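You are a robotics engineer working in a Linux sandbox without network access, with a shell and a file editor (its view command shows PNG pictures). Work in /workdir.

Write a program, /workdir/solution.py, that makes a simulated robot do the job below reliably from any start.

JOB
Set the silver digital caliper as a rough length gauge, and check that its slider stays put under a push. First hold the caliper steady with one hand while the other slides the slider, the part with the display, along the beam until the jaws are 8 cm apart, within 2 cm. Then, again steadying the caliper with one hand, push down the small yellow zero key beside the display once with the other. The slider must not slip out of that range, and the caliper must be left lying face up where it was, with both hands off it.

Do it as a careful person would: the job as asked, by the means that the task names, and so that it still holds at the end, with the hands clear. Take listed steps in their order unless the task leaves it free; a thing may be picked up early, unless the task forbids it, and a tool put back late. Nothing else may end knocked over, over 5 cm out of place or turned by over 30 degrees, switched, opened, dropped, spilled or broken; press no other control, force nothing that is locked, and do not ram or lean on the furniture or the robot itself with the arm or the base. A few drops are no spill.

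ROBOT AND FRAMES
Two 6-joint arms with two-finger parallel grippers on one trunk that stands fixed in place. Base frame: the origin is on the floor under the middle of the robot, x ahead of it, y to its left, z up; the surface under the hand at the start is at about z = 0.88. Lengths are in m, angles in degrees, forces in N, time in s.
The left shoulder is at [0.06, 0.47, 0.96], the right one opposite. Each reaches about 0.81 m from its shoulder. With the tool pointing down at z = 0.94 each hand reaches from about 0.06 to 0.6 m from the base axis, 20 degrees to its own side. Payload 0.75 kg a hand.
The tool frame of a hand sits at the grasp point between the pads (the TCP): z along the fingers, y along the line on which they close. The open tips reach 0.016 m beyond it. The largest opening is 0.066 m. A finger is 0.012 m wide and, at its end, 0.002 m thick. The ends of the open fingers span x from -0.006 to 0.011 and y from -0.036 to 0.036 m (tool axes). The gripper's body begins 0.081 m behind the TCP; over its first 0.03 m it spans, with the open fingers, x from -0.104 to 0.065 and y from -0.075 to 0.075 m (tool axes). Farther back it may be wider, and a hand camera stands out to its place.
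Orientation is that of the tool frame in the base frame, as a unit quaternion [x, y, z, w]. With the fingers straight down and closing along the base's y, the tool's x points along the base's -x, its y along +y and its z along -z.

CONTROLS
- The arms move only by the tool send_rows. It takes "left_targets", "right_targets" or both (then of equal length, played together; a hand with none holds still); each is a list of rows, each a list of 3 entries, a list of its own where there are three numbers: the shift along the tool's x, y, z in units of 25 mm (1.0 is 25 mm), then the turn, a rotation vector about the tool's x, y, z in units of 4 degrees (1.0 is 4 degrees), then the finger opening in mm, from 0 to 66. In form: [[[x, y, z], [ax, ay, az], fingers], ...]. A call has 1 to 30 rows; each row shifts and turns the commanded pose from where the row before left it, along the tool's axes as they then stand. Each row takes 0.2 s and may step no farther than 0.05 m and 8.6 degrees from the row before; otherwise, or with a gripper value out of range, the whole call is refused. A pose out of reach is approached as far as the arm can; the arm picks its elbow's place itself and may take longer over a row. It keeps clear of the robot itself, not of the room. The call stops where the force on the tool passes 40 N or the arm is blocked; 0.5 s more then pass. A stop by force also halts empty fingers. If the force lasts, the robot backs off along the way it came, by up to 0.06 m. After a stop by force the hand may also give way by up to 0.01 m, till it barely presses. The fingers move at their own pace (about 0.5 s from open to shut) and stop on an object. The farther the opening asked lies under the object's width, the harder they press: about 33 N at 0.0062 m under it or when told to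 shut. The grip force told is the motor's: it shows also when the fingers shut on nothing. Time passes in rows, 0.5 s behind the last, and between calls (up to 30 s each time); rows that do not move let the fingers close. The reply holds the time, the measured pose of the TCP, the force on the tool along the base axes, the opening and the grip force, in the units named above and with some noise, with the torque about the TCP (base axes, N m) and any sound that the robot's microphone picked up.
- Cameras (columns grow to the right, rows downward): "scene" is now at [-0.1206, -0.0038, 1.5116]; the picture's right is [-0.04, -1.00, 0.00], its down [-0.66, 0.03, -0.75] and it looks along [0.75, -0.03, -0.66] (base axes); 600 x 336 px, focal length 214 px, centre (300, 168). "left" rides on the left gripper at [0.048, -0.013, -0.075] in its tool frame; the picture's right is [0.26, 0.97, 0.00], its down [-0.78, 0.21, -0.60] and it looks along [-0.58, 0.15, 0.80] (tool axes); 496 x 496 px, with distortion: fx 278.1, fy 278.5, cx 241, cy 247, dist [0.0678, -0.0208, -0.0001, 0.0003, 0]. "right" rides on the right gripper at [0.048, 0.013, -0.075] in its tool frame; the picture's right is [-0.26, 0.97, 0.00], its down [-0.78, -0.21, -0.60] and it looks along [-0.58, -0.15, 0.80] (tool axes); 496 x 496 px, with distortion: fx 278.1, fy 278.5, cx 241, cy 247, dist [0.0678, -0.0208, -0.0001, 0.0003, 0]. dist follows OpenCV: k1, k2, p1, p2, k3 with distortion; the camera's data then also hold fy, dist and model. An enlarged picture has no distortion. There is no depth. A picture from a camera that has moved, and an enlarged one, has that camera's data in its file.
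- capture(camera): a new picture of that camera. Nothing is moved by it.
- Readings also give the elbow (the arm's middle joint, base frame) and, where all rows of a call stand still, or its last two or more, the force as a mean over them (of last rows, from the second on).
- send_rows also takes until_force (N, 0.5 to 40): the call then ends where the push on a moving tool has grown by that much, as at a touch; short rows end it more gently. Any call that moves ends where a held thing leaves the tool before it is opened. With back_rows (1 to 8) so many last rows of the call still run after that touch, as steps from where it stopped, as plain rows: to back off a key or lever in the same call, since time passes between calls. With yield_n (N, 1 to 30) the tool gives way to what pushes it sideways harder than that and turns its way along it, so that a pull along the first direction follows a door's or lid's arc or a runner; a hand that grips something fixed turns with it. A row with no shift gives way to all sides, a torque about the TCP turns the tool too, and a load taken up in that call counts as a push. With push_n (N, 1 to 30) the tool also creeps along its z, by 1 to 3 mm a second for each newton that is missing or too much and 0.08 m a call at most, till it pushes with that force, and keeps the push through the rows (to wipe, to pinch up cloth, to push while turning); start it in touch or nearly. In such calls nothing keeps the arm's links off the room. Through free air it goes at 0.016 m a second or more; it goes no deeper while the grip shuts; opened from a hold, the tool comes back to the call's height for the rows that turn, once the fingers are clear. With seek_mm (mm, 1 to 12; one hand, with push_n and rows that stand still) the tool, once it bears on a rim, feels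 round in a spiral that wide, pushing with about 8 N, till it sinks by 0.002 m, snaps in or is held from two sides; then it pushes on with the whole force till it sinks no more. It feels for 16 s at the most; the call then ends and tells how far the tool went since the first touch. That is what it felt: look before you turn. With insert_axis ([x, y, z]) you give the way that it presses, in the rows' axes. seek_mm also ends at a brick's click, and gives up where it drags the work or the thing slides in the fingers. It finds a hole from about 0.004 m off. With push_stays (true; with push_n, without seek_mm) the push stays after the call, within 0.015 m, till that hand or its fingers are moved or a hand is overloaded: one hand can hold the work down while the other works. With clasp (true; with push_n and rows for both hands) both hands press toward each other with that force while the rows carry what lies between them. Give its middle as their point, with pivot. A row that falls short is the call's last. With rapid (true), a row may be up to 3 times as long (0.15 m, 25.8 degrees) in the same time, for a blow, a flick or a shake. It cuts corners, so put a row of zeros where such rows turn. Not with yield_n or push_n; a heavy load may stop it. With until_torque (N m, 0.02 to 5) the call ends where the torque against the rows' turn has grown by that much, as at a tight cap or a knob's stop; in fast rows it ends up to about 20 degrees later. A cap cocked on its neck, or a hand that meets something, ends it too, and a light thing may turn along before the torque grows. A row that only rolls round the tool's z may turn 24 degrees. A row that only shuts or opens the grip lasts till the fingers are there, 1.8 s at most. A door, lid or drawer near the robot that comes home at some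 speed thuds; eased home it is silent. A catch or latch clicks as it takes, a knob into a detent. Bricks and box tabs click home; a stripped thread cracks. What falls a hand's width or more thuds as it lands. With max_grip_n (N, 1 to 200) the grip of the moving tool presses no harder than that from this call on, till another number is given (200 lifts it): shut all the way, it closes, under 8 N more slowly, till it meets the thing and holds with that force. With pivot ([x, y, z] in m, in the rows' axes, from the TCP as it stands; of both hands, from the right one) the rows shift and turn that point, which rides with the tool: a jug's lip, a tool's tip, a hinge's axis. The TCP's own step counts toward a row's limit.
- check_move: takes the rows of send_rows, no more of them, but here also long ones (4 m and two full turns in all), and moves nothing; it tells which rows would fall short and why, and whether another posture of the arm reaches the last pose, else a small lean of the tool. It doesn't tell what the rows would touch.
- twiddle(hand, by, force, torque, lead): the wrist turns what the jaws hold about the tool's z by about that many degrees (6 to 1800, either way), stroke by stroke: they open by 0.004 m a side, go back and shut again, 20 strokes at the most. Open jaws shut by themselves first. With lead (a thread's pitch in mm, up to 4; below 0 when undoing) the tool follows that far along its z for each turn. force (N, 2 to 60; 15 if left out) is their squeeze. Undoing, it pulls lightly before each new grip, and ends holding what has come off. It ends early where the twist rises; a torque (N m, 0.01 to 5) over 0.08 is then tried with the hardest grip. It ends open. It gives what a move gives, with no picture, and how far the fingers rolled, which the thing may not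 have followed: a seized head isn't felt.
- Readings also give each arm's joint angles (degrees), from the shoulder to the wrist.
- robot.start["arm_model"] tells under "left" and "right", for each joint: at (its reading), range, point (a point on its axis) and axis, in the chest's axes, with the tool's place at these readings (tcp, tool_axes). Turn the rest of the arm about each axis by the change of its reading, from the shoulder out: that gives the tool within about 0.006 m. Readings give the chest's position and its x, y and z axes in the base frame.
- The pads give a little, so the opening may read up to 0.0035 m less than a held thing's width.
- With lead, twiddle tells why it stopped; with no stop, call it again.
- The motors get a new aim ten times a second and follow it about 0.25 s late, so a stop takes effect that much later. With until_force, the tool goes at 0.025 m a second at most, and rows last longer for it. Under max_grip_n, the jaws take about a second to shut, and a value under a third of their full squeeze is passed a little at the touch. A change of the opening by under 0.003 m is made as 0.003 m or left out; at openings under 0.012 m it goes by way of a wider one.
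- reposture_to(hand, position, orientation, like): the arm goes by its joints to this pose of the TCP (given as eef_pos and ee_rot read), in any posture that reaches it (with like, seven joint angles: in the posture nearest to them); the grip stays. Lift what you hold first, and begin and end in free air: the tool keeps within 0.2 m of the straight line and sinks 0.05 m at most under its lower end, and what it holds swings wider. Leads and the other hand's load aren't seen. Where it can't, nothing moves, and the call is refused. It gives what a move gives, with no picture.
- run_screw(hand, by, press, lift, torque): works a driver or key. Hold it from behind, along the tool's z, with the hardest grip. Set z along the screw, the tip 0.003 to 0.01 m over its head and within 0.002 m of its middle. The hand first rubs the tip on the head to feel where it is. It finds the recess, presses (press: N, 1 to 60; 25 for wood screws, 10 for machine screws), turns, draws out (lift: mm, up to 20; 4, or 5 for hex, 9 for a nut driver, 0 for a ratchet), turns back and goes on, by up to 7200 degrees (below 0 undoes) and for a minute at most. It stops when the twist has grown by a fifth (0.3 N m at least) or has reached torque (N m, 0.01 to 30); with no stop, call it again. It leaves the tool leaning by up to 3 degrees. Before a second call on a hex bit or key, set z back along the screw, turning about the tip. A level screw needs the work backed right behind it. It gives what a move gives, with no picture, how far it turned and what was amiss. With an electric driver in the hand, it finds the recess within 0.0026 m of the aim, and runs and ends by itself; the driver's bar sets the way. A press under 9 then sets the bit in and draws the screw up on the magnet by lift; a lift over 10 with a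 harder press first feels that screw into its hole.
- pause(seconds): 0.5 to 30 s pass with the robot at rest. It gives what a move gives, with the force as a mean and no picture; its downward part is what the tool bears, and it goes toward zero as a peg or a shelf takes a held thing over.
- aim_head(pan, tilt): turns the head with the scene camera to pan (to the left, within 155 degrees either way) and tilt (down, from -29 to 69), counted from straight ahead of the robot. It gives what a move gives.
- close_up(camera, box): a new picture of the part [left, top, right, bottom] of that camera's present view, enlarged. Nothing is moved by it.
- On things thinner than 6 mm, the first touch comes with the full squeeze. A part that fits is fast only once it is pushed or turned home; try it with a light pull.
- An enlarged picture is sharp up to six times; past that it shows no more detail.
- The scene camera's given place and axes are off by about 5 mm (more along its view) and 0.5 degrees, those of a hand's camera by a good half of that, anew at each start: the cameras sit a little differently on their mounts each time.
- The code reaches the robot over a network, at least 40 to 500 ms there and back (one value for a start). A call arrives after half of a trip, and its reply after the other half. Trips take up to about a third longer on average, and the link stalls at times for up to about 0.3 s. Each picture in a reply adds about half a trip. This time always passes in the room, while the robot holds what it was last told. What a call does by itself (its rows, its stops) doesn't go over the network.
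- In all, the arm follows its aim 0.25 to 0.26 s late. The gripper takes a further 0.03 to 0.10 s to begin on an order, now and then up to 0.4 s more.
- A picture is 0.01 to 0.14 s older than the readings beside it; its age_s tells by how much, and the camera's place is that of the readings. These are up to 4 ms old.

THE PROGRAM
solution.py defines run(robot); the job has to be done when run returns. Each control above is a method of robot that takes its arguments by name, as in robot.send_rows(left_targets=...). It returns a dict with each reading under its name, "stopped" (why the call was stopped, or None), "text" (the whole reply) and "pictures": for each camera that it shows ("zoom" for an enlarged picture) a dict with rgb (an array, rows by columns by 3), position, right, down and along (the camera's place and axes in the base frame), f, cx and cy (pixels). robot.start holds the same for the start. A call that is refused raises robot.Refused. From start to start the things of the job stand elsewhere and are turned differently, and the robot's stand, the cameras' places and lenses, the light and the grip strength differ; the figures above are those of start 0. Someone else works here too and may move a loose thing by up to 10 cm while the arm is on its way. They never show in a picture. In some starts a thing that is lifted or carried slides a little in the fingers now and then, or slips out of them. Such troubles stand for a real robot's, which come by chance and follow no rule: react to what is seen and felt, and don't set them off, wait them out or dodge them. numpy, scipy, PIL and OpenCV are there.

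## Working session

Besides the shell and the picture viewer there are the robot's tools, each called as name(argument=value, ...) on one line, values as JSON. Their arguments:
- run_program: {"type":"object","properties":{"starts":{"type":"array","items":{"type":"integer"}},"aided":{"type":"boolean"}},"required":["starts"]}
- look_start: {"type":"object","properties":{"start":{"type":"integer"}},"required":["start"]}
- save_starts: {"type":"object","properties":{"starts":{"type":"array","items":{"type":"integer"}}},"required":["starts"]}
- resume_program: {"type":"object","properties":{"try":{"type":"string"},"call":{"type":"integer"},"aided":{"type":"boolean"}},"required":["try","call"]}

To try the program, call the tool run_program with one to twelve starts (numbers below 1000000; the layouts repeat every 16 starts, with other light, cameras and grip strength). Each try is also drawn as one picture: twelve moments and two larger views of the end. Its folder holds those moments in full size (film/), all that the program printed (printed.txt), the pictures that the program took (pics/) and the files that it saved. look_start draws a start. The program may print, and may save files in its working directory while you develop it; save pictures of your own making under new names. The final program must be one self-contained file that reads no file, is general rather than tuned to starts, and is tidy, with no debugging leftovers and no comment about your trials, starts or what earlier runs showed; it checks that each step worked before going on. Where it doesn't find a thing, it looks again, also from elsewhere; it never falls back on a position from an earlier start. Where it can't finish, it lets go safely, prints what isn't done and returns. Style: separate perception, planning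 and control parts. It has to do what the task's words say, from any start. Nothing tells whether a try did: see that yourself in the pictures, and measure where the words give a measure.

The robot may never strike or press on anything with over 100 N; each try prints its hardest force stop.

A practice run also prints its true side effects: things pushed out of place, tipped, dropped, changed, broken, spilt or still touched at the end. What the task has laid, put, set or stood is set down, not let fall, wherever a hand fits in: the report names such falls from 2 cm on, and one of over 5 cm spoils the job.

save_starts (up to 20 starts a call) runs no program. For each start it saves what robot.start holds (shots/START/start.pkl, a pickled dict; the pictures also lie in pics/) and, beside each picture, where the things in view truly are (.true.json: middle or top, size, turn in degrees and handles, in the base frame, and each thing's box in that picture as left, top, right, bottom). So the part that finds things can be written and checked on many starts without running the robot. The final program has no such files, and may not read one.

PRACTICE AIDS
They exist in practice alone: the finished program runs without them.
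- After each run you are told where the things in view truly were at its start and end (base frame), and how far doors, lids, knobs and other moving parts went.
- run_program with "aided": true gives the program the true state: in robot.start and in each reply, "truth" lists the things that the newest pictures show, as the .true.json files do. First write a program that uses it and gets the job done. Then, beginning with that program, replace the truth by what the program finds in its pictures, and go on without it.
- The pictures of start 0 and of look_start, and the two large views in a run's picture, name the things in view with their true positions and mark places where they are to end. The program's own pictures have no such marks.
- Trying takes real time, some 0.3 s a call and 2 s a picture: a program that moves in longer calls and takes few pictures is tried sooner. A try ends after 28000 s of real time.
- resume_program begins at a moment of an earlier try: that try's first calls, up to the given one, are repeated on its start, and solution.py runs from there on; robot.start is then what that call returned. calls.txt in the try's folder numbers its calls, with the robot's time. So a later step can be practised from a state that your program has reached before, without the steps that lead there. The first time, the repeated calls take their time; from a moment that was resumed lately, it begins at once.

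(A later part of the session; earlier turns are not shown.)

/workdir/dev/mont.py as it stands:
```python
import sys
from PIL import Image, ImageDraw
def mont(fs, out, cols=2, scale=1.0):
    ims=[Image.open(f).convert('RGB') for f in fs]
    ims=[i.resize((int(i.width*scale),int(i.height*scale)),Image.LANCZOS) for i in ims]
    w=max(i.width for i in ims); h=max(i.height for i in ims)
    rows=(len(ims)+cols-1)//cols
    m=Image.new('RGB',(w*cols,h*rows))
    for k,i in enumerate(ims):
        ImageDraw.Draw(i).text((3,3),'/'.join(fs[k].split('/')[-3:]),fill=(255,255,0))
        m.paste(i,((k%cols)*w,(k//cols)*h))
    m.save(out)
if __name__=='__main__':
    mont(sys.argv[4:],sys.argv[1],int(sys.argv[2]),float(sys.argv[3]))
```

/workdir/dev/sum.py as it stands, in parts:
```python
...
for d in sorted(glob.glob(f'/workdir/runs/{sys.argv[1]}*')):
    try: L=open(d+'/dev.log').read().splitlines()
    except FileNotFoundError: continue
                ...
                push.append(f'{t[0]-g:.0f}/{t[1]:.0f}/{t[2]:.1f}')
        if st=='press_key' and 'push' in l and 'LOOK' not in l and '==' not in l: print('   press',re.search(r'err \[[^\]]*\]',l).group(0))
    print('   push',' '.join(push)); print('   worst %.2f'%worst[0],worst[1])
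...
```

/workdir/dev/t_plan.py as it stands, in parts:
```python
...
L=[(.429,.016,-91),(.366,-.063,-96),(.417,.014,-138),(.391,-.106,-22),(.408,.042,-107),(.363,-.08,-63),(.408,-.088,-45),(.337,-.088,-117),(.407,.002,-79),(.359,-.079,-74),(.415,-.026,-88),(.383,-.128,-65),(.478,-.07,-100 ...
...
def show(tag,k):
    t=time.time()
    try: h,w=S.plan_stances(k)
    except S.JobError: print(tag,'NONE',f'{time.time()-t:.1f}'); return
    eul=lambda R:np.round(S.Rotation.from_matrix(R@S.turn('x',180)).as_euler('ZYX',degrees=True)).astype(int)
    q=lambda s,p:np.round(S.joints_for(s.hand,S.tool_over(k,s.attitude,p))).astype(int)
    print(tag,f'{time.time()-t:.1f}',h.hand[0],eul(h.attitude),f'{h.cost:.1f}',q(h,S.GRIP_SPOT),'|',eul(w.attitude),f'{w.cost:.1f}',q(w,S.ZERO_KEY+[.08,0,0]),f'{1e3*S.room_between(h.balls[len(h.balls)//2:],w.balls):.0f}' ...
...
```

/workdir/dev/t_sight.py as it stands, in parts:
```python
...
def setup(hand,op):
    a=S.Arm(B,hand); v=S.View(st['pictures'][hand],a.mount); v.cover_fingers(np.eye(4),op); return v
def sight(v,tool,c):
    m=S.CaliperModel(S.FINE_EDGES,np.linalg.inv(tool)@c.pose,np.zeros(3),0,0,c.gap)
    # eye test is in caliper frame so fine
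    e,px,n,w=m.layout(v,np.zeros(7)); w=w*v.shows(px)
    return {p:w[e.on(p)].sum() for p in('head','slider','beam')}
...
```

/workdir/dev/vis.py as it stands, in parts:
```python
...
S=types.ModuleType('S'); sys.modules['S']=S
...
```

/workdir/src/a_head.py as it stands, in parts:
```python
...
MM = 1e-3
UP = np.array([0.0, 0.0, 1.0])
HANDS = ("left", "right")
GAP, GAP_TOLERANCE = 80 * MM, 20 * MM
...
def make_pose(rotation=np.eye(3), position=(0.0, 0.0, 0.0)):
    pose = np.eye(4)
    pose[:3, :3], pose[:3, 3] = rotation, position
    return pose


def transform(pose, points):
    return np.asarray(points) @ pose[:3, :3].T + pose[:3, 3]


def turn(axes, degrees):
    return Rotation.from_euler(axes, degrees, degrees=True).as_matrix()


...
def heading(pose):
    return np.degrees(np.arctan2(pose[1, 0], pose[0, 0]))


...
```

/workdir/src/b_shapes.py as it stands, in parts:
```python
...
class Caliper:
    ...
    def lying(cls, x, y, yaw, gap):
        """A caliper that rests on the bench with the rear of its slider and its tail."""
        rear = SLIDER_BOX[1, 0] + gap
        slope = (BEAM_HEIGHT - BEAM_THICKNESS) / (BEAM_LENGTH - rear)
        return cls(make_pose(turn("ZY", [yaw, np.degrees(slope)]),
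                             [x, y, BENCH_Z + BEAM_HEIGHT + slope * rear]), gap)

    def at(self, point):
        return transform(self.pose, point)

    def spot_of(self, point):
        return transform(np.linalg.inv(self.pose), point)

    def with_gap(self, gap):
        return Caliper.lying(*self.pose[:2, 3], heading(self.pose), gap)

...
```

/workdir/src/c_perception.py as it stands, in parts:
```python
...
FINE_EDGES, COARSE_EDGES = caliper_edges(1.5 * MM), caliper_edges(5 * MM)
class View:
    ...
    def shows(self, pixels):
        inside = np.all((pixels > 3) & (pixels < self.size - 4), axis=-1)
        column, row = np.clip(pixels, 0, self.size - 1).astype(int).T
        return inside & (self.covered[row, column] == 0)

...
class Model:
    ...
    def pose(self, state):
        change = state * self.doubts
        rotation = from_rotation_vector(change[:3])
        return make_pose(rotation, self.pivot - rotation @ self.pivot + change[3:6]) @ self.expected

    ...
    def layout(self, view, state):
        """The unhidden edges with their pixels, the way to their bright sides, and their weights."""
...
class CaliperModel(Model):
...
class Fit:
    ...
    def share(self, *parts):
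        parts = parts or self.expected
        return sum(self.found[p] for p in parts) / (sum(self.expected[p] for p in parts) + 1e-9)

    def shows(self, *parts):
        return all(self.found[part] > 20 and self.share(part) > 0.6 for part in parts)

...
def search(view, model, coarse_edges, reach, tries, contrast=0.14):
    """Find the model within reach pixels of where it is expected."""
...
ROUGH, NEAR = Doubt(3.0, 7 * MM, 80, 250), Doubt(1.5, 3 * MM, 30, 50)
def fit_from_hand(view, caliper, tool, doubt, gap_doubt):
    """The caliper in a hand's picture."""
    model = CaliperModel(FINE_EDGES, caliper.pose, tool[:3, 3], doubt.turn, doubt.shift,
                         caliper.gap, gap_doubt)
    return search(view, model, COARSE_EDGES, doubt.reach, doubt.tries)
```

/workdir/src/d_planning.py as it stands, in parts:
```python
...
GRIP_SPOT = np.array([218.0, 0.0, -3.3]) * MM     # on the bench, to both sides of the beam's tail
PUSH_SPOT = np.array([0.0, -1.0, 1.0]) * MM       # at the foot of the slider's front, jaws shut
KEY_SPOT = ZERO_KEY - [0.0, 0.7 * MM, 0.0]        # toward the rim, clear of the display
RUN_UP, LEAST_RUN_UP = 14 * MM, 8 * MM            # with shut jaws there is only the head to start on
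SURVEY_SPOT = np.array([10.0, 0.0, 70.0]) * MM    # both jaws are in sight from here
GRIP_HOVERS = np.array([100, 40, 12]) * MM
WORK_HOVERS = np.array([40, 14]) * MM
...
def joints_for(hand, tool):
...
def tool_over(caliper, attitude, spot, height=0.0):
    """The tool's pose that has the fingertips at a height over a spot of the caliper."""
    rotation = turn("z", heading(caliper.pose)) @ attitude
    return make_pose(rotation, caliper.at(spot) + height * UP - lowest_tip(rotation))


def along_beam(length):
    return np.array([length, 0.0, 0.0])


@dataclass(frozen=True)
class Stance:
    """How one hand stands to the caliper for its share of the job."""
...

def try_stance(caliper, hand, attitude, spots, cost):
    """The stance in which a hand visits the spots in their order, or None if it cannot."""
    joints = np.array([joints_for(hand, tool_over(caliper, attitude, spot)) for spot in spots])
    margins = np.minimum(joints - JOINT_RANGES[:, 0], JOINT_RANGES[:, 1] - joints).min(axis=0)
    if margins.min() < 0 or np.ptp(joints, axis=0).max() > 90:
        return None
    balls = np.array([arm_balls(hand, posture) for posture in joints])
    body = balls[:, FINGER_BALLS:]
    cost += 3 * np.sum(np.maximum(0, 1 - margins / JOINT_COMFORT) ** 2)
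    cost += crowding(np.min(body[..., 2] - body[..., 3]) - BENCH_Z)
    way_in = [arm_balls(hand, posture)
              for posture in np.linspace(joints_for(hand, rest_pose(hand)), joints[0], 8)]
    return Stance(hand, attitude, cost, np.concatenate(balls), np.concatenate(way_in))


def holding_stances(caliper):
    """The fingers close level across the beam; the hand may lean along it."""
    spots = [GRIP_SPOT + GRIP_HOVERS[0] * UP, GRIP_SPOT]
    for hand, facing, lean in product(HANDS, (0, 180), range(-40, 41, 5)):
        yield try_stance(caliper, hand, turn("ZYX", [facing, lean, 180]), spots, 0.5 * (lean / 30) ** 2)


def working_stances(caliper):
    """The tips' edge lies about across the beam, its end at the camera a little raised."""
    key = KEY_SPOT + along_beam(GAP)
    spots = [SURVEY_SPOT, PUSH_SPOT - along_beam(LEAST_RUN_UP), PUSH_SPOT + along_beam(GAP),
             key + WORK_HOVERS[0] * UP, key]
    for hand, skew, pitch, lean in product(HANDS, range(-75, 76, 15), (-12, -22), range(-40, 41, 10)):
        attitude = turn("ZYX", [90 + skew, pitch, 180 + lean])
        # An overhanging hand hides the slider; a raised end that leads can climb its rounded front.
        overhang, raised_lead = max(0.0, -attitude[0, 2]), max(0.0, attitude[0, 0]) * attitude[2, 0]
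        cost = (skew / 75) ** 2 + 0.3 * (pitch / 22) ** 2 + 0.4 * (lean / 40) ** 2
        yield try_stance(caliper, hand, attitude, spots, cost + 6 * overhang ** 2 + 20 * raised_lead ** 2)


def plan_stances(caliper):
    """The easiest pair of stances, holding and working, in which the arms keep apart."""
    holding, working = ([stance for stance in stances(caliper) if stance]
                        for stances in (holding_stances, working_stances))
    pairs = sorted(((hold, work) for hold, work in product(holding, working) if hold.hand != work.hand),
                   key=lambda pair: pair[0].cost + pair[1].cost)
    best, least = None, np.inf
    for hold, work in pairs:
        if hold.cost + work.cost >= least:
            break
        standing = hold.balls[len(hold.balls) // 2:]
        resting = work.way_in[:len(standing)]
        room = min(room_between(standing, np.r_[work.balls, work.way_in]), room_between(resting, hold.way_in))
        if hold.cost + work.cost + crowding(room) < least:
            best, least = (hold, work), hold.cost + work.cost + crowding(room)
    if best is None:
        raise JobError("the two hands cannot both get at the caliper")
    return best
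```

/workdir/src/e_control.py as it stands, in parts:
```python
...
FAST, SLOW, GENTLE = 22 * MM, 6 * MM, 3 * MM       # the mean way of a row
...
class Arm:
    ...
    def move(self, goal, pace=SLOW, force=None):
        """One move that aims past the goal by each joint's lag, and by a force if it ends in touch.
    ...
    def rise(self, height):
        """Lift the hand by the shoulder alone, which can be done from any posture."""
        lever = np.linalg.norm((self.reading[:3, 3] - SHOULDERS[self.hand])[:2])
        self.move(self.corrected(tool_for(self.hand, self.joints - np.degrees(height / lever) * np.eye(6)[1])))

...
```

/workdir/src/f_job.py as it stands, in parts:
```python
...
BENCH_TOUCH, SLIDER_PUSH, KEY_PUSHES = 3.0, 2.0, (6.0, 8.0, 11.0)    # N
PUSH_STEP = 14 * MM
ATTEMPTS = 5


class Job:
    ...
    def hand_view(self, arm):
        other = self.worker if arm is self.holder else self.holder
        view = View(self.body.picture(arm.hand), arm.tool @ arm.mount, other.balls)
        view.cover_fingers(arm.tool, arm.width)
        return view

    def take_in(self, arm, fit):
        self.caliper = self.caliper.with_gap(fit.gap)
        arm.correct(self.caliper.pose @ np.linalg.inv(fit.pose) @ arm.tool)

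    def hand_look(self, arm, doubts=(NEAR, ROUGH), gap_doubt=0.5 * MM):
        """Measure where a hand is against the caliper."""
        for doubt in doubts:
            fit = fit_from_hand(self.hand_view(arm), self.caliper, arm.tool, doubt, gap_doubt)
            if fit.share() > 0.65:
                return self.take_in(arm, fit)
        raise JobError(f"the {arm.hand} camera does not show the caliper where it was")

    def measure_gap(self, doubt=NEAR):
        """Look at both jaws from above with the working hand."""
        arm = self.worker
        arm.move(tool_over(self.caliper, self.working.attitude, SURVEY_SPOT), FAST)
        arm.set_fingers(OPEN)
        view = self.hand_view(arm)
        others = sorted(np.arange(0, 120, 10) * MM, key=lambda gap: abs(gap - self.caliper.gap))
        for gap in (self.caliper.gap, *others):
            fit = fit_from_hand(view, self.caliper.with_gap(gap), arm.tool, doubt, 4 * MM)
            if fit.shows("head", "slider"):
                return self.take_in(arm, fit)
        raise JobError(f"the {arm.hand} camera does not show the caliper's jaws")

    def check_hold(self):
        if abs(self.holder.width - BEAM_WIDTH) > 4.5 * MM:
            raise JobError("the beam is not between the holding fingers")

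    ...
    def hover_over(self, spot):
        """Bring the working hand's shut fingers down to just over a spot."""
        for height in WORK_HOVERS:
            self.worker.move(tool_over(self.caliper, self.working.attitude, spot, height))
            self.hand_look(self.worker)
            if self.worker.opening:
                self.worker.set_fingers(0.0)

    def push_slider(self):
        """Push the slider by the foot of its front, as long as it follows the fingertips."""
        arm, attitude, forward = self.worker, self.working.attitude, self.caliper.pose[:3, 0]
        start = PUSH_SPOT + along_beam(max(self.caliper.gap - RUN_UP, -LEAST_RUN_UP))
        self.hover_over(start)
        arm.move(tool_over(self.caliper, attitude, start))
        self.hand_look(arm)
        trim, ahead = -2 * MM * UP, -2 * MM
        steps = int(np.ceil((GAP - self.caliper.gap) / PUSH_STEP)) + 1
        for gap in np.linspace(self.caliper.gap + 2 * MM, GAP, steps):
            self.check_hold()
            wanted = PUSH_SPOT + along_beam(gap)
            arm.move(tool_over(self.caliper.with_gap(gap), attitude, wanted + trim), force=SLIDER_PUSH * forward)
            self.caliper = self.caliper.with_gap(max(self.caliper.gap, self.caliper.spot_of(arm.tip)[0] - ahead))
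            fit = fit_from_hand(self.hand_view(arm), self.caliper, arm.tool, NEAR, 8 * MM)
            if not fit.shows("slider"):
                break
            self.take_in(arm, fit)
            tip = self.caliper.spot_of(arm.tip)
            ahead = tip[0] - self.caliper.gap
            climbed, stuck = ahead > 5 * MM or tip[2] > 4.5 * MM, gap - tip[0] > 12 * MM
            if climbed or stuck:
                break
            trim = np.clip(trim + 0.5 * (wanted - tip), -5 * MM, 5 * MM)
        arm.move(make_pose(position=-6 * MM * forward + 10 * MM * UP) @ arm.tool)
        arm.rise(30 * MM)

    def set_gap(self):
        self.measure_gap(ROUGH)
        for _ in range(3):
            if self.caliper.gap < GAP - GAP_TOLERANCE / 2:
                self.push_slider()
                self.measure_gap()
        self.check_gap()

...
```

```bash
cd /workdir && for s in 19 20; do grep -v MOVED runs/015_start$s/dev.log | tac | sed '/== push_slider/q' | tac | grep -A1 "push 2" | grep -v "^--" | sed -E 's/st \[[^]]*\]//; s/ zero=.*//' | cut -c1-130; done; cat > dev/t_sight2.py <<'E'
from t_sight import *
op=setup('left',.066); c=S.Caliper.lying(0,0,0,.04)
for Q in([.01,0,.09],[0,0,.09],[.01,0,.11],[0,0,.11],[-.01,0,.11],[-.02,0,.11],[.01,0,.13],[0,0,.13]):
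  for P in ([.035,-.015,0],[.02,-.02,0]):
    r=[];low=[]
    for skew in range(-75,76,15):
      for pitch in(-12,-22):
        for lean in range(-40,41,20):
            R=S.turn('ZYX',[90+skew,pitch,180+lean]); tool=S.make_pose(R,c.at(P)-R@Q)
            s=[sight(op,tool,S.Caliper.lying(0,0,0,g)) for g in(0,.04,.08)]
            r.append([min(x['head'] for x in s),min(x['slider'] for x in s)])
            low.append(min(S.transform(tool,[[0,y,.016] for y in(-.035,.035)])[:,2])-.88)
    print(Q,P,np.percentile(r,[0,10,50],axis=0).round().tolist(),round(min(low),3))
E
python dev/t_sight2.py
```

```text
46s c30 l tip [ 2.6 -0.7 -0.6] err [0.6 0.3 0.3] 0.3 F [-8.1  6.9  2.7] w 0.0 push 2.0 
  LOOK11 hand b98/98 h0/0 s227/257 t0/0  gap 5.9 tip [ 2.5 -2.  -0.9] was [ 2.6 -0.7 -0.7] slider=6.2
48s c32 l tip [14.4 -0.3  0. ] err [-0.4  0.1 -0.3] 0.4 F [-11.5  11.4   1.2] w 0.0 push 2.0 
  LOOK12 hand b94/94 h0/0 s212/250 t0/0  gap 17.6 tip [14.4 -1.3 -0.5] was [14.4 -0.3 -0.4] slider=18.0
50s c34 l tip [28.5 -0.8  1.2] err [ 0.5 -0.5  0. ] 0.4 F [-13.7  11.5   1.2] w 0.0 push 2.0 
  LOOK13 hand b85/85 h0/0 s216/249 t0/0  gap 31.6 tip [28.5 -1.3  0.4] was [28.5 -0.8  0.7] slider=31.9
52s c36 l tip [40.2 -0.5  0.7] err [-0.6 -0.3 -0.7] 0.3 F [-13.7  12.2   1.3] w 0.0 push 2.0 
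  LOOK14 hand b75/75 h0/0 s216/249 t0/0  gap 43.2 tip [40.2 -0.8  0.1] was [40.2 -0.5  0.2] slider=43.3
54s c38 l tip [52.6 -0.7  1.3] err [-1.5 -0.4 -0.7] 0.4 F [-12.6  12.8  -0.1] w 0.0 push 2.0 
  LOOK15 hand b63/63 h0/0 s207/245 t0/0  gap 55.4 tip [52.6 -0.8  0.4] was [52.6 -0.7  0.7] slider=55.9
56s c40 l tip [68.3 -0.8  3.2] err [ 0.5 -0.5  0.8] 0.4 F [-15.5  12.6   1.6] w 0.0 push 2.0 
  LOOK16 hand b47/47 h0/0 s206/241 t0/0  gap 70.1 tip [68.4 -1.2  2.6] was [68.3 -0.8  2.4] slider=69.9
58s c42 l tip [80.7 -2.4  5.8] err [ 0.6 -2.   4.1] 0.4 F [-12.4   9.5   2.7] w 0.0 push 2.0 
  LOOK17 hand b44/44 h0/0 s184/221 t0/0  gap 76.0 tip [81.7 -1.9  5.5] was [80.7 -2.4  5. ] slider=74.4
356s c180 l tip [ 1.7  0.3 -1. ] err [-5.5  1.2 -0.1] 1.3 F [-9.3  3.5  8.8] w 0.0 push 2.0 
  LOOK60 hand b116/116 h0/0 s240/270 t0/0  gap 5.6 tip [ 1.7 -0.3 -1.2] was [ 1.7  0.3 -1. ] slider=5.7
359s c182 l tip [24.  -1.4  1.2] err [ 2.  -0.1  0.7] 0.2 F [ -5.1 -17.5   1.4] w 0.0 push 2.0 
  LOOK61 hand b104/104 h0/0 s247/277 t0/0  gap 28.2 tip [24.1 -0.7 -0. ] was [24.1 -1.4  0.5] slider=28.2
361s c184 l tip [34.3 -2.   0.3] err [ 2.4 -0.4 -0.4] 0.3 F [-2.6  5.  -2.4] w 0.0 push 2.0 
  LOOK62 hand b94/94 h0/0 s249/278 t0/0  gap 38.4 tip [34.2 -1.6 -0.1] was [34.3 -2.  -0.1] slider=38.6
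363s c186 l tip [46.3 -1.4  2.9] err [ 3.8 -0.2  1.5] 0.2 F [-3.3 -8.7 -3.4] w 0.0 push 2.0 
  LOOK63 hand b84/84 h0/0 s236/266 t0/0  gap 49.3 tip [46.5 -1.1  2.2] was [46.4 -1.4  2.3] slider=49.3
365s c188 l tip [52.5  0.6  2.8] err [-0.8  1.7  1.8] 0.6 F [-6.3 -1.3  6.3] w 0.0 push 2.0 
  LOOK64 hand b78/78 h0/0 s226/249 t0/0  gap 54.4 tip [52.6  0.4  2.6] was [52.5  0.6  2.5] slider=54.5
367s c190 l tip [67.4  0.4  3.5] err [0.5 2.  3. ] 0.7 F [ -5.6 -13.1   2. ] w 0.0 push 2.0 
  LOOK65 hand b62/62 h0/0 s224/249 t0/0  gap 69.0 tip [67.4  0.4  2.9] was [67.4  0.4  2.8] slider=69.0
369s c192 l tip [77.7  0.7  3.8] err [-1.7  3.   4.2] 1.0 F [ -8.9 -17.    2.5] w 0.0 push 2.0 
  LOOK66 hand b50/50 h0/0 s226/247 t0/0  gap 79.0 tip [77.7  0.7  2.9] was [77.7  0.7  3.2] slider=79.0
[0.01, 0, 0.09] [0.035, -0.015, 0] [[91.0, 102.0], [103.0, 157.0], [131.0, 261.0]] 0.036
[0.01, 0, 0.09] [0.02, -0.02, 0] [[97.0, 58.0], [112.0, 118.0], [130.0, 218.0]] 0.037
[0, 0, 0.09] [0.035, -0.015, 0] [[89.0, 136.0], [99.0, 194.0], [124.0, 271.0]] 0.04
[0, 0, 0.09] [0.02, -0.02, 0] [[93.0, 101.0], [105.0, 135.0], [124.0, 241.0]] 0.041
[0.01, 0, 0.11] [0.035, -0.015, 0] [[83.0, 96.0], [96.0, 148.0], [120.0, 258.0]] 0.051
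[0.01, 0, 0.11] [0.02, -0.02, 0] [[88.0, 61.0], [103.0, 113.0], [119.0, 219.0]] 0.051
[0, 0, 0.11] [0.035, -0.015, 0] [[81.0, 131.0], [93.0, 196.0], [114.0, 251.0]] 0.054
[0, 0, 0.11] [0.02, -0.02, 0] [[85.0, 95.0], [97.0, 131.0], [114.0, 229.0]] 0.055
[-0.01, 0, 0.11] [0.035, -0.015, 0] [[79.0, 179.0], [88.0, 201.0], [108.0, 245.0]] 0.058
[-0.01, 0, 0.11] [0.02, -0.02, 0] [[83.0, 112.0], [93.0, 157.0], [109.0, 231.0]] 0.058
[-0.02, 0, 0.11] [0.035, -0.015, 0] [[77.0, 168.0], [85.0, 195.0], [103.0, 236.0]] 0.061
[-0.02, 0, 0.11] [0.02, -0.02, 0] [[80.0, 115.0], [89.0, 162.0], [104.0, 232.0]] 0.061
[0.01, 0, 0.13] [0.035, -0.015, 0] [[77.0, 93.0], [89.0, 140.0], [110.0, 242.0]] 0.065
[0.01, 0, 0.13] [0.02, -0.02, 0] [[81.0, 63.0], [95.0, 105.0], [110.0, 223.0]] 0.065
[0, 0, 0.13] [0.035, -0.015, 0] [[75.0, 125.0], [86.0, 187.0], [106.0, 233.0]] 0.069
[0, 0, 0.13] [0.02, -0.02, 0] [[79.0, 90.0], [90.0, 124.0], [105.0, 217.0]] 0.069
```

```bash
cd /workdir && python - <<'E'
def sub(path, old, new):
    s=open(path).read(); assert s.count(old)==1,(path,old,s.count(old)); open(path,'w').write(s.replace(old,new))
p='src/d_planning.py'
sub(p,'PUSH_SPOT = np.array([0.0, -1.0, 1.0]) * MM ','PUSH_SPOT = np.array([0.0, -1.0, 0.0]) * MM ')
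sub(p,'''SURVEY_SPOT = np.array([10.0, 0.0, 70.0]) * MM    # both jaws are in sight from here
''','''SURVEY_SPOT = np.array([35.0, -15.0, 0.0]) * MM   # between the jaws
SURVEY_RANGE = 100 * MM
''')
sub(p,'''def along_beam(length):''','''def survey_pose(caliper, attitude):
    """The tool's pose in which its camera sees both jaws past the open fingers."""
    rotation = turn("z", heading(caliper.pose)) @ attitude
    return make_pose(rotation, caliper.at(SURVEY_SPOT) - SURVEY_RANGE * rotation[:, 2])


def along_beam(length):''')
sub(p,'''def try_stance(caliper, hand, attitude, spots, cost):
    """The stance in which a hand visits the spots in their order, or None if it cannot."""
    joints = np.array([joints_for(hand, tool_over(caliper, attitude, spot)) for spot in spots])
''','''def try_stance(hand, attitude, tools, cost):
    """The stance in which a hand goes through the poses in their order, or None if it cannot."""
    joints = np.array([joints_for(hand, tool) for tool in tools])
''')
s=open(p).read()
a=s.index('def holding_stances'); b=s.index('def plan_stances')
s=s[:a]+'''def holding_stances(caliper):
    """The fingers close level across the beam; the hand may lean along it."""
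    for hand, facing, lean in product(HANDS, (0, 180), range(-40, 41, 5)):
        attitude = turn("ZYX", [facing, lean, 180])
        tools = [tool_over(caliper, attitude, GRIP_SPOT, height) for height in (GRIP_HOVERS[0], 0.0)]
        yield try_stance(hand, attitude, tools, 0.5 * (lean / 30) ** 2)


def working_stances(caliper):
    """The tips' edge lies about across the beam, its end at the camera a little raised."""
    key = KEY_SPOT + along_beam(GAP)
    spots = [PUSH_SPOT - along_beam(LEAST_RUN_UP), PUSH_SPOT + along_beam(GAP), key + WORK_HOVERS[0] * UP, key]
    for hand, skew, pitch, lean in product(HANDS, range(-75, 76, 15), (-12, -22), range(-40, 41, 10)):
        attitude = turn("ZYX", [90 + skew, pitch, 180 + lean])
        tools = [survey_pose(caliper, attitude)] + [tool_over(caliper, attitude, spot) for spot in spots]
        cost = (skew / 75) ** 2 + 0.3 * (pitch / 22) ** 2 + 0.4 * (lean / 40) ** 2
        cost += 6 * max(0.0, -attitude[0, 2]) ** 2                     # the hand overhangs the slider
        cost += 20 * (max(0.0, attitude[0, 0]) * attitude[2, 0]) ** 2  # the raised end leads and may climb
        cost += 0.6 * np.clip(skew / 30, 0, 1)                         # the fingers hide the slider
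        yield try_stance(hand, attitude, tools, cost)


'''+s[b:]
open(p,'w').write(s)

p='src/c_perception.py'
sub(p,'''@dataclass(frozen=True)
class Doubt:''','''def pixels_in_sight(view, caliper):
    """How much of the caliper's edges a picture should show."""
    model = CaliperModel(FINE_EDGES, caliper.pose, caliper.middle, 0, 0, caliper.gap)
    _, pixels, _, weights = model.layout(view, np.zeros(7))
    return weights @ view.shows(pixels)


@dataclass(frozen=True)
class Doubt:''')

p='src/f_job.py'
sub(p,'''        for doubt in doubts:
            fit = fit_from_hand(self.hand_view(arm), self.caliper, arm.tool, doubt, gap_doubt)
            if fit.share() > 0.65:
                return self.take_in(arm, fit)
''','''        for doubt in doubts:
            view = self.hand_view(arm)
            in_sight = pixels_in_sight(view, self.caliper)
            if in_sight < LEAST_SIGHT:
                return
            fit = fit_from_hand(view, self.caliper, arm.tool, doubt, gap_doubt)
            if fit.share() > 0.65 and sum(fit.found.values()) > 0.5 * in_sight:
                return self.take_in(arm, fit)
''')
sub(p,'"""Measure where a hand is against the caliper."""','"""Measure where a hand is against the caliper, unless its own fingers hide that."""')
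sub(p,'arm.move(tool_over(self.caliper, self.working.attitude, SURVEY_SPOT), FAST)','arm.move(survey_pose(self.caliper, self.working.attitude), FAST)')
sub(p,'PUSH_STEP = 14 * MM\n','''PUSH_STEP = 14 * MM
TRIM_LIMITS = np.array([[-5, -4, -6], [6, 4, -2]]) * MM   # the tips keep down on the beam
LEAST_SIGHT = 90                                          # pixels of edge
''')
s=open(p).read()
a=s.index('    def push_slider'); b=s.index('    def set_gap')
s=s[:a]+'''    def push_slider(self):
        """Run the fingertips along the beam against the slider's foot, as long as it follows."""
        arm, attitude, forward = self.worker, self.working.attitude, self.caliper.pose[:3, 0]
        start = PUSH_SPOT + along_beam(max(self.caliper.gap - RUN_UP, -LEAST_RUN_UP))
        self.hover_over(start)
        arm.move(tool_over(self.caliper, attitude, start, 1 * MM))
        self.hand_look(arm)
        trim, ahead = np.clip(0.0, *TRIM_LIMITS), 0.0
        steps = int(np.ceil((GAP - self.caliper.gap) / PUSH_STEP)) + 1
        for gap in np.linspace(self.caliper.gap + 2 * MM, GAP, steps):
            self.check_hold()
            wanted = PUSH_SPOT + along_beam(gap)
            arm.move(tool_over(self.caliper.with_gap(gap), attitude, wanted + trim), force=SLIDER_PUSH * forward)
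            self.caliper = self.caliper.with_gap(max(self.caliper.gap, self.caliper.spot_of(arm.tip)[0] - ahead))
            try:
                self.hand_look(arm, (NEAR,), gap_doubt=8 * MM)
            except JobError:
                break
            tip = self.caliper.spot_of(arm.tip)
            ahead = tip[0] - self.caliper.gap
            climbed, stuck = ahead > 6 * MM or tip[2] > 4.5 * MM, gap - tip[0] > 12 * MM
            if climbed or stuck:
                break
            trim = np.clip(trim + 0.5 * (wanted - tip), *TRIM_LIMITS)
        arm.move(make_pose(position=-6 * MM * forward + 10 * MM * UP) @ arm.tool)
        arm.rise(30 * MM)

'''+s[b:]
open(p,'w').write(s)
E
python - <<'E'
s=open('/workdir/dev/sum.py').read()
s=s.replace("L=open(d+'/dev.log').read().splitlines()","L=open(d+'/dev.log').read().splitlines(); M=[l for l in L if 'MOVED' in l]; L=[l for l in L if 'MOVED' not in l]; [print(l) for l in M]")
s=s.replace("""        if st=='press_key'""","""        if st=='push_slider' and 'push 2' in l and 'LOOK' not in L[i+1]: push.append('('+'/'.join(re.search(r'tip \\[([^\\]]*)\\]',l).group(1).split()[1:])+')')
        if st=='press_key'""")
open('/workdir/dev/sum.py','w').write(s)
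E
./build.sh && python dev/t_plan.py | cut -c1-110
```

```text
1135 solution.py
0 0.2 r [180 -25   0] 0.3 [ 37  29  84  24  53 116] | [ 90 -12 -20] 0.4 [-50  35  71  -6  52 136] 38
1 0.2 r [180 -20   0] 0.2 [ 37  12 110  20  46 120] | [ 90 -22 -20] 0.5 [-62  37  68   8  46 123] 39
2 0.2 r [ 0 25  0] 0.3 [ 57  18 101 -11  37  22] | [ 90 -22 -30] 1.3 [ -41   37   71  -38   60 -151] 32
3 0.2 r [180  10   0] 1.6 [40 41 60 -9 75 64] | [ 60 -12 -40] 1.9 [-65  44  62  28  40  65] 18
4 0.2 r [180 -30   0] 0.6 [ 46  21  99  24  35 136] | [ 75 -22  10] 0.7 [-58  32  75  22  59 143] 30
5 0.2 r [180 -10   0] 0.1 [35 26 86 11 67 94] | [ 90 -22 -30] 0.8 [-68  41  65  30  48  76] 41
6 0.2 r [180   0   0] 1.7 [35 41 59  0 80 80] | [ 90 -12 -40] 1.6 [-65  44  61  32  43  57] 38
7 0.2 r [180 -25   0] 1.4 [ 45  -2 131  16  28 150] | [105 -22 -20] 0.8 [-66  39  66   6  47 127] 34
8 0.2 r [180 -25   0] 0.3 [ 35  31  80  26  60 103] | [ 90 -12 -20] 0.2 [-54  34  72   3  51 116] 38
9 0.2 r [180 -15   0] 0.1 [ 34  20  96  17  60 100] | [ 75 -12 -30] 0.8 [-60  38  68  -7  43 127] 45
10 0.2 r [180 -20   0] 0.2 [ 35  26  89  20  56 113] | [ 90 -22 -20] 0.5 [-57  36  70  10  46 119] 39
11 0.2 r [180 -10   0] 0.1 [29 24 90 11 66 89] | [ 75 -22 -30] 2.8 [-65  49  48  14  48 105] 42
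12 0.1 r [180 -15   0] 0.1 [ 31  27  85  13  59 125] | [105 -22 -30] 2.3 [-53  49  50   1  45 128] 38
13 0.2 r [180 -20   0] 0.2 [  78   25   90  -20   56 -113] | [ 90 -22 -20] 0.4 [ -48   23   92  -33   56 -139]
14 0.2 r [180 -25   0] 1.7 [ 41   9 116  12  31 156] | [135 -12 -30] 1.8 [-56  43  58  -3  47 118] 39
15 0.2 r [180 -20   0] 0.2 [  69   27   87  -12   49 -146] | [ 75 -12 -20] 0.3 [ -43   26   85  -25   67 -147]
```

run_program(starts=[20,18,30,23], aided=true)

```text
start 20: the program ran to its end; ended at 125 s after 68 calls; force stops 0; side effects: none; picture: runs/016_start20/film.png
truly, at the start (base frame, m): digital caliper middle [0.408, 0.042, 0.884], turned -107.0 degrees; caliper slider middle [0.44, 0.113, 0.889], slid to -0.0 (shut 0.0, open 0.15); caliper zero key middle [0.43, 0.112, 0.896], slid to -0.0 (shut 0.0, open 0.001); caliper power key middle [0.436, 0.131, 0.897], slid to -0.0 (shut 0.0, open 0.001); steel block middle [0.595, 0.26, 0.89], turned -90.0 degrees; short clamp bolt middle [0.642, -0.184, 0.891], turned 77.0 degrees; flange nut middle [0.639, -0.2, 0.89], turned 77.0 degrees; short bolt's clamp plate middle [0.66, -0.168, 0.892], slid to 0.011 (shut 0.0, open 0.066)
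truly, at the end (base frame, m): digital caliper middle [0.408, 0.043, 0.885], turned -109.0 degrees; caliper slider middle [0.416, 0.033, 0.888], slid to 0.0848 (shut 0.0, open 0.15); caliper zero key middle [0.406, 0.033, 0.896], slid to -0.0 (shut 0.0, open 0.001); caliper power key middle [0.413, 0.052, 0.896], slid to -0.0 (shut 0.0, open 0.001); aluminium block middle [0.59, 0.345, 0.895], turned -90.0 degrees; steel block middle [0.595, 0.26, 0.89], turned -90.0 degrees; caliper lock screw middle [0.438, 0.034, 0.885], turned to 0.0 degrees (shut 0.0, open 180.0); vise knob middle [0.62, 0.46, 0.913], turned to -0.0 degrees (shut 0.0, open 360.0)
truly, parts that move: caliper slider slides from 0 (shut) to 150 (open) mm: -0 at the start, -0 to 84.8 on the way, 84.8 at the end; caliper zero key slides from 0 (shut) to 1 (open) mm: -0 at the start, -0 to 1 on the way, -0 at the end; caliper power key slides from 0 (shut) to 1 (open) mm: -0 at the start, -0 to -0 on the way, -0 at the end; short bolt's clamp plate slides from 0 (shut) to 66 (open) mm: 11 at the start, 11 to 11 on the way, 11 at the end; vise knob turns from 0 (shut) to 360 (open) degrees: -0 at the start, -0 to -0 on the way, -0 at the end; grinder switch turns from -12 (shut) to 12 (open) degrees: -12 at the start, -12 to -12 on the way, -12 at the end; pink grinding wheel turns from 0 (shut) to 360 (open) degrees: -0 at the start, -0 to -0 on the way, -0 at the end; long bolt's clamp plate slides from 0 (shut) to 76 (open) mm: 31.5 at the start, 31.5 to 31.5 on the way, 31.5 at the end
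Done: the jaws are 85 mm apart after the press.

start 18: the program ran to its end; ended at 133 s after 84 calls; force stops 0; side effects: none; picture: runs/016_start18/film.png
truly, at the start (base frame, m): digital caliper middle [0.417, 0.014, 0.884], turned -138.0 degrees; caliper slider middle [0.481, 0.058, 0.889], slid to -0.0 (shut 0.0, open 0.15); caliper power key middle [0.488, 0.076, 0.897], slid to -0.0 (shut 0.0, open 0.001); steel block middle [0.595, 0.26, 0.89], turned -90.0 degrees; aluminium block middle [0.59, 0.345, 0.895], turned -90.0 degrees; short clamp bolt middle [0.642, -0.184, 0.891], turned 77.0 degrees; grinder switch middle [0.686, 0.075, 0.905], turned to -12.0 degrees (shut -12.0, open 12.0); flange nut middle [0.639, -0.2, 0.89], turned 77.0 degrees
truly, at the end (base frame, m): digital caliper middle [0.417, 0.015, 0.885], turned -138.0 degrees; caliper slider middle [0.424, 0.007, 0.888], slid to 0.0768 (shut 0.0, open 0.15); caliper zero key middle [0.416, 0.012, 0.896], slid to -0.0 (shut 0.0, open 0.001); aluminium block middle [0.59, 0.345, 0.895], turned -90.0 degrees; caliper power key middle [0.431, 0.025, 0.896], slid to -0.0 (shut 0.0, open 0.001); steel block middle [0.595, 0.26, 0.89], turned -90.0 degrees; caliper lock screw middle [0.444, -0.003, 0.885], turned to 0.0 degrees (shut 0.0, open 180.0); vise knob middle [0.62, 0.459, 0.913], turned to -0.0 degrees (shut 0.0, open 360.0)
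truly, parts that move: caliper slider slides from 0 (shut) to 150 (open) mm: -0 at the start, -0 to 76.8 on the way, 76.8 at the end; caliper power key slides from 0 (shut) to 1 (open) mm: -0 at the start, -0 to -0 on the way, -0 at the end; grinder switch turns from -12 (shut) to 12 (open) degrees: -12 at the start, -12 to -12 on the way, -12 at the end; vise knob turns from 0 (shut) to 360 (open) degrees: -0 at the start, -0 to -0 on the way, -0 at the end; caliper zero key slides from 0 (shut) to 1 (open) mm: -0 at the start, -0 to 1 on the way, -0 at the end; caliper lock screw turns from 0 (shut) to 180 (open) degrees: 0 at the start, 0 to 0 on the way, 0 at the end; short bolt's clamp plate slides from 0 (shut) to 66 (open) mm: 11 at the start, 11 to 11 on the way, 11 at the end; pink grinding wheel turns from 0 (shut) to 360 (open) degrees: -0 at the start, -0 to -0 on the way, -0 at the end
Done: the jaws are 77 mm apart after the press.

start 30: the program ran to its end; ended at 146 s after 68 calls; force stops 0; side effects: none; picture: runs/016_start30/film.png
truly, at the start (base frame, m): digital caliper middle [0.427, -0.07, 0.884], turned -124.0 degrees; caliper slider middle [0.479, -0.013, 0.889], slid to -0.0 (shut 0.0, open 0.15); caliper zero key middle [0.47, -0.01, 0.896], slid to -0.0 (shut 0.0, open 0.001); aluminium block middle [0.59, 0.095, 0.895], turned -90.0 degrees; steel block middle [0.595, 0.01, 0.89], turned -90.0 degrees; vise knob middle [0.62, 0.209, 0.913], turned to -0.0 degrees (shut 0.0, open 360.0)
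truly, at the end (base frame, m): digital caliper middle [0.426, -0.069, 0.885], turned -124.0 degrees; caliper slider middle [0.433, -0.078, 0.888], slid to 0.0811 (shut 0.0, open 0.15); caliper zero key middle [0.424, -0.075, 0.896], slid to -0.0 (shut 0.0, open 0.001); caliper power key middle [0.435, -0.059, 0.896], slid to -0.0 (shut 0.0, open 0.001); caliper lock screw middle [0.455, -0.083, 0.885], turned to 0.0 degrees (shut 0.0, open 180.0); vise jaw middle [0.62, 0.339, 0.913], slid to -0.0 (shut -0.04, open 0.044); drill vise middle [0.62, 0.34, 0.903], turned -90.0 degrees; vise knob middle [0.62, 0.209, 0.913], turned to -0.0 degrees (shut 0.0, open 360.0)
truly, parts that move: caliper slider slides from 0 (shut) to 150 (open) mm: -0 at the start, -0 to 81.1 on the way, 81.1 at the end; caliper zero key slides from 0 (shut) to 1 (open) mm: -0 at the start, -0 to 1 on the way, -0 at the end; vise knob turns from 0 (shut) to 360 (open) degrees: -0 at the start, -0 to -0 on the way, -0 at the end; vise jaw slides from -40 (shut) to 44 (open) mm: -0 at the start, -0 to -0 on the way, -0 at the end; caliper power key slides from 0 (shut) to 1 (open) mm: -0 at the start, -0 to -0 on the way, -0 at the end; grinder switch turns from -12 (shut) to 12 (open) degrees: -12 at the start, -12 to -12 on the way, -12 at the end; short bolt's clamp plate slides from 0 (shut) to 66 (open) mm: 11 at the start, 11 to 11 on the way, 11 at the end; pink grinding wheel turns from 0 (shut) to 360 (open) degrees: -0 at the start, -0 to -0 on the way, -0 at the end
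Done: the jaws are 81 mm apart after the press.

start 23: the program ran to its end; ended at 141 s after 68 calls; force stops 0; side effects: none; picture: runs/016_start23/film.png
truly, at the start (base frame, m): digital caliper middle [0.337, -0.088, 0.884], turned -117.0 degrees; caliper slider middle [0.382, -0.024, 0.889], slid to -0.0 (shut 0.0, open 0.15); caliper zero key middle [0.372, -0.023, 0.896], slid to -0.0 (shut 0.0, open 0.001); caliper power key middle [0.381, -0.005, 0.897], slid to -0.0 (shut 0.0, open 0.001); caliper lock screw middle [0.404, -0.026, 0.886], turned to 0.0 degrees (shut 0.0, open 180.0); short clamp bolt middle [0.592, -0.234, 0.891], turned 77.0 degrees; flange nut middle [0.589, -0.25, 0.89], turned 77.0 degrees; short bolt's clamp plate middle [0.61, -0.219, 0.892], slid to 0.011 (shut 0.0, open 0.066); steel block middle [0.545, 0.21, 0.89], turned -90.0 degrees; aluminium block middle [0.54, 0.295, 0.895], turned -90.0 degrees; small plastic bag middle [0.656, -0.109, 0.883]; grinder switch middle [0.636, 0.025, 0.905], turned to -12.0 degrees (shut -12.0, open 12.0); large brass washer middle [0.671, -0.156, 0.881], turned -90.0 degrees; small brass washer middle [0.672, -0.157, 0.883], turned -90.0 degrees
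truly, at the end (base frame, m): digital caliper middle [0.337, -0.087, 0.885], turned -117.0 degrees; caliper slider middle [0.345, -0.095, 0.888], slid to 0.0802 (shut 0.0, open 0.15); caliper zero key middle [0.336, -0.094, 0.896], slid to -0.0 (shut 0.0, open 0.001); caliper lock screw middle [0.367, -0.097, 0.885], turned to 0.0 degrees (shut 0.0, open 180.0); caliper power key middle [0.345, -0.076, 0.896], slid to -0.0 (shut 0.0, open 0.001); aluminium block middle [0.54, 0.295, 0.895], turned -90.0 degrees; steel block middle [0.545, 0.21, 0.89], turned -90.0 degrees; vise knob middle [0.57, 0.409, 0.913], turned to -0.0 degrees (shut 0.0, open 360.0); flange nut middle [0.589, -0.25, 0.89], turned 77.0 degrees; short clamp bolt middle [0.592, -0.234, 0.891], turned 77.0 degrees; short bolt's clamp plate middle [0.61, -0.219, 0.892], slid to 0.011 (shut 0.0, open 0.066); brass block middle [0.63, 0.305, 0.892], turned -90.0 degrees; vise jaw middle [0.57, 0.539, 0.913], slid to -0.0 (shut -0.04, open 0.044)
truly, parts that move: caliper slider slides from 0 (shut) to 150 (open) mm: -0 at the start, -0 to 80.2 on the way, 80.2 at the end; caliper zero key slides from 0 (shut) to 1 (open) mm: -0 at the start, -0 to 1 on the way, -0 at the end; caliper power key slides from 0 (shut) to 1 (open) mm: -0 at the start, -0 to -0 on the way, -0 at the end; caliper lock screw turns from 0 (shut) to 180 (open) degrees: 0 at the start, 0 to 0 on the way, 0 at the end; short bolt's clamp plate slides from 0 (shut) to 66 (open) mm: 11 at the start, 11 to 11 on the way, 11 at the end; grinder switch turns from -12 (shut) to 12 (open) degrees: -12 at the start, -12 to -12 on the way, -12 at the end; vise knob turns from 0 (shut) to 360 (open) degrees: -0 at the start, -0 to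 -0 on the way, -0 at the end; vise jaw slides from -40 (shut) to 44 (open) mm: -0 at the start, -0 to -0 on the way, -0 at the end
Done: the jaws are 80 mm apart after the press.
```

```bash
cd /workdir && python dev/sum.py 016
```

```text
## 016_start18 PLAN right [ 0. 25. -0.] 0.3 [ 90. -22. -30.] 1.5 let_ find take meas push meas push meas pres meas let_ find
   press err [-0.5 -0.7 -0.1]
   push -3/0/2.1 -3/-0/2.3 -3/-0/2.6 -3/-0/2.9 -3/-1/2.9 -3/-0/2.8 -3/0/2.8 -2/-0/1.9 -3/-0/2.6 -3/-0/2.2
   worst 0.90 LOOK27 hand b88/88 h0/0 s188/218 t0/0 st [-0.2  0.   0.  -0.2 -0.   0.1  0. ] gap 76.0 tip [110.8 -10.5  24. ]
   maxF 29 heard ['click'] stopped []
  MOVED 17 digital caliper ([0.408, 0.042, 0.884], -107.0) [0.404, 0.044, 0.884] -108.0
  MOVED 39 digital caliper ([0.404, 0.044, 0.884], -108.0) [0.407, 0.044, 0.885] -108.0
## 016_start20 PLAN right [180. -30.  -0.] 0.6 [ 75. -22.  10.] 0.6 let_ find take meas push meas pres meas let_ find
   press err [ 0.9 -2.3 -1.2]
   push -3/-1/-1.1 -2/-1/-3.0 -2/-1/-1.9 -3/-1/-1.3 -3/-1/-1.5 -3/-1/-1.1 -2/-1/-2.1
   worst 0.78 LOOK20 hand b147/147 h0/0 s157/244 t0/0 st [ 0.1  0.5  0.1  0.1 -0.3  0.6  0. ] gap 83.5 tip [119.9 -12.7  21.
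   maxF 23 heard ['click'] stopped []
## 016_start23 PLAN right [180. -25.  -0.] 1.4 [105. -22. -20.] 0.8 let_ find take meas push meas pres meas let_ find
   press err [-0.4  0.2  0.8]
   push (0.7/0.6) (0.4/0.9) -1/0/0.4 -1/-0/0.2 -0/-0/0.6 -0/-0/0.7 -0/-0/0.6
   worst 0.92 LOOK09 hand b0/0 h0/0 s80/87 t0/0 st [-0.1  0.  -0.2 -0.3 -0.1  0.3  0. ] gap 0.3 tip [-7.1 -0.7  0.5] was [-6
   maxF 26 heard ['click'] stopped []
  MOVED 43 digital caliper ([0.427, -0.07, 0.884], -124.0) [0.425, -0.069, 0.886] -123.0
## 016_start30 PLAN right [180. -25.  -0.] 1.9 [135. -12. -30.] 1.8 let_ find take meas push meas pres meas let_ find
   press err [-1.  -1.2  0.5]
   push (-0.3/0.3) -2/-1/0.2 -2/-0/0.4 -2/-0/0.7 -2/-0/1.0 -2/-0/0.5 -2/-0/0.0
   worst 0.96 LOOK16 hand b125/125 h0/0 s325/344 t0/0 st [-0.3  0.3  0.2  0.3 -0.7  0.4  0.1] gap 80.5 tip [113.3 -14.1  49.
   maxF 27 heard ['click'] stopped []
```

```bash
cd /workdir && cat dev/t_hand.py; ls runs/016_start18/pics | head -30 | tr '\n' ' '; python dev/mont.py m1.png 3 1.0 runs/016_start18/ov_1[25]hand.jpg runs/016_start18/ov_27hand.jpg runs/016_start20/ov_1[25]hand.jpg runs/016_start20/ov_20hand.jpg
```

```text
from vis import *
from scipy.spatial.transform import Rotation as Rot
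ims=[]
for s,run in ((15,'006_start15'),(0,'003_start0'),(0,'004_start0')):
    d=pickle.load(open(f'/workdir/shots/{s}/start.pkl','rb'))
    k=S.scan_bench(S.View(d['pictures']['scene']),(.2,-.35,.62,.35),0.)[0][1]
    for h in S.HANDS:
        tool=S.make_pose(Rot.from_quat(d[h+'_ee_rot']).as_matrix(),d[h+'_eef_pos'])
        v=S.View(d['pictures'][h],channel=np.max); f=S.fit_fingers(v,tool,d[h+'_width'])
        nominal=np.linalg.inv(tool)@v.pose; mount=np.linalg.inv(f.pose)@v.pose
        for p in sorted(glob.glob(f'/workdir/runs/{run}/pics/*_{h}.png'))[1:]:
            pic=load(p); T=S.camera_pose(pic)@np.linalg.inv(nominal)
            v=S.View(pic,T@mount); v.cover_fingers(T,.066 if run!='004_start0' or int(p.split('/')[-1][:3])<13 else 0.)
            t=time.time(); f=S.fit_from_hand(v,k,T,True,1e-3); dt=time.time()-t
            m=S.CaliperModel(S.FINE_EDGES,f.pose,T[:3,3],0,0,f.gap)
            print(p[-30:],f'{dt:.2f}',fmt(f),f.state,f.gap*1e3,(np.linalg.inv(f.pose)@T)[:3,3]*1e3)
            ims.append(overlay(v,m,np.zeros(7),.9,p[-25:]))
sheet(ims,4)
000_left.json 000_left.png 000_right.json 000_right.png 000_scene.json 000_scene.png 004_left.json 004_left.png 005_right.json 005_right.png 007_scene.json 007_scene.png 008_zoom.json 008_zoom.png 011_right.json 011_right.png 013_right.json 013_right.png 016_right.json 016_right.png 018_right.json 018_right.png 020_scene.json 020_scene.png 021_zoom.json 021_zoom.png 026_left.json 026_left.png 029_left.json 029_left.png 
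```

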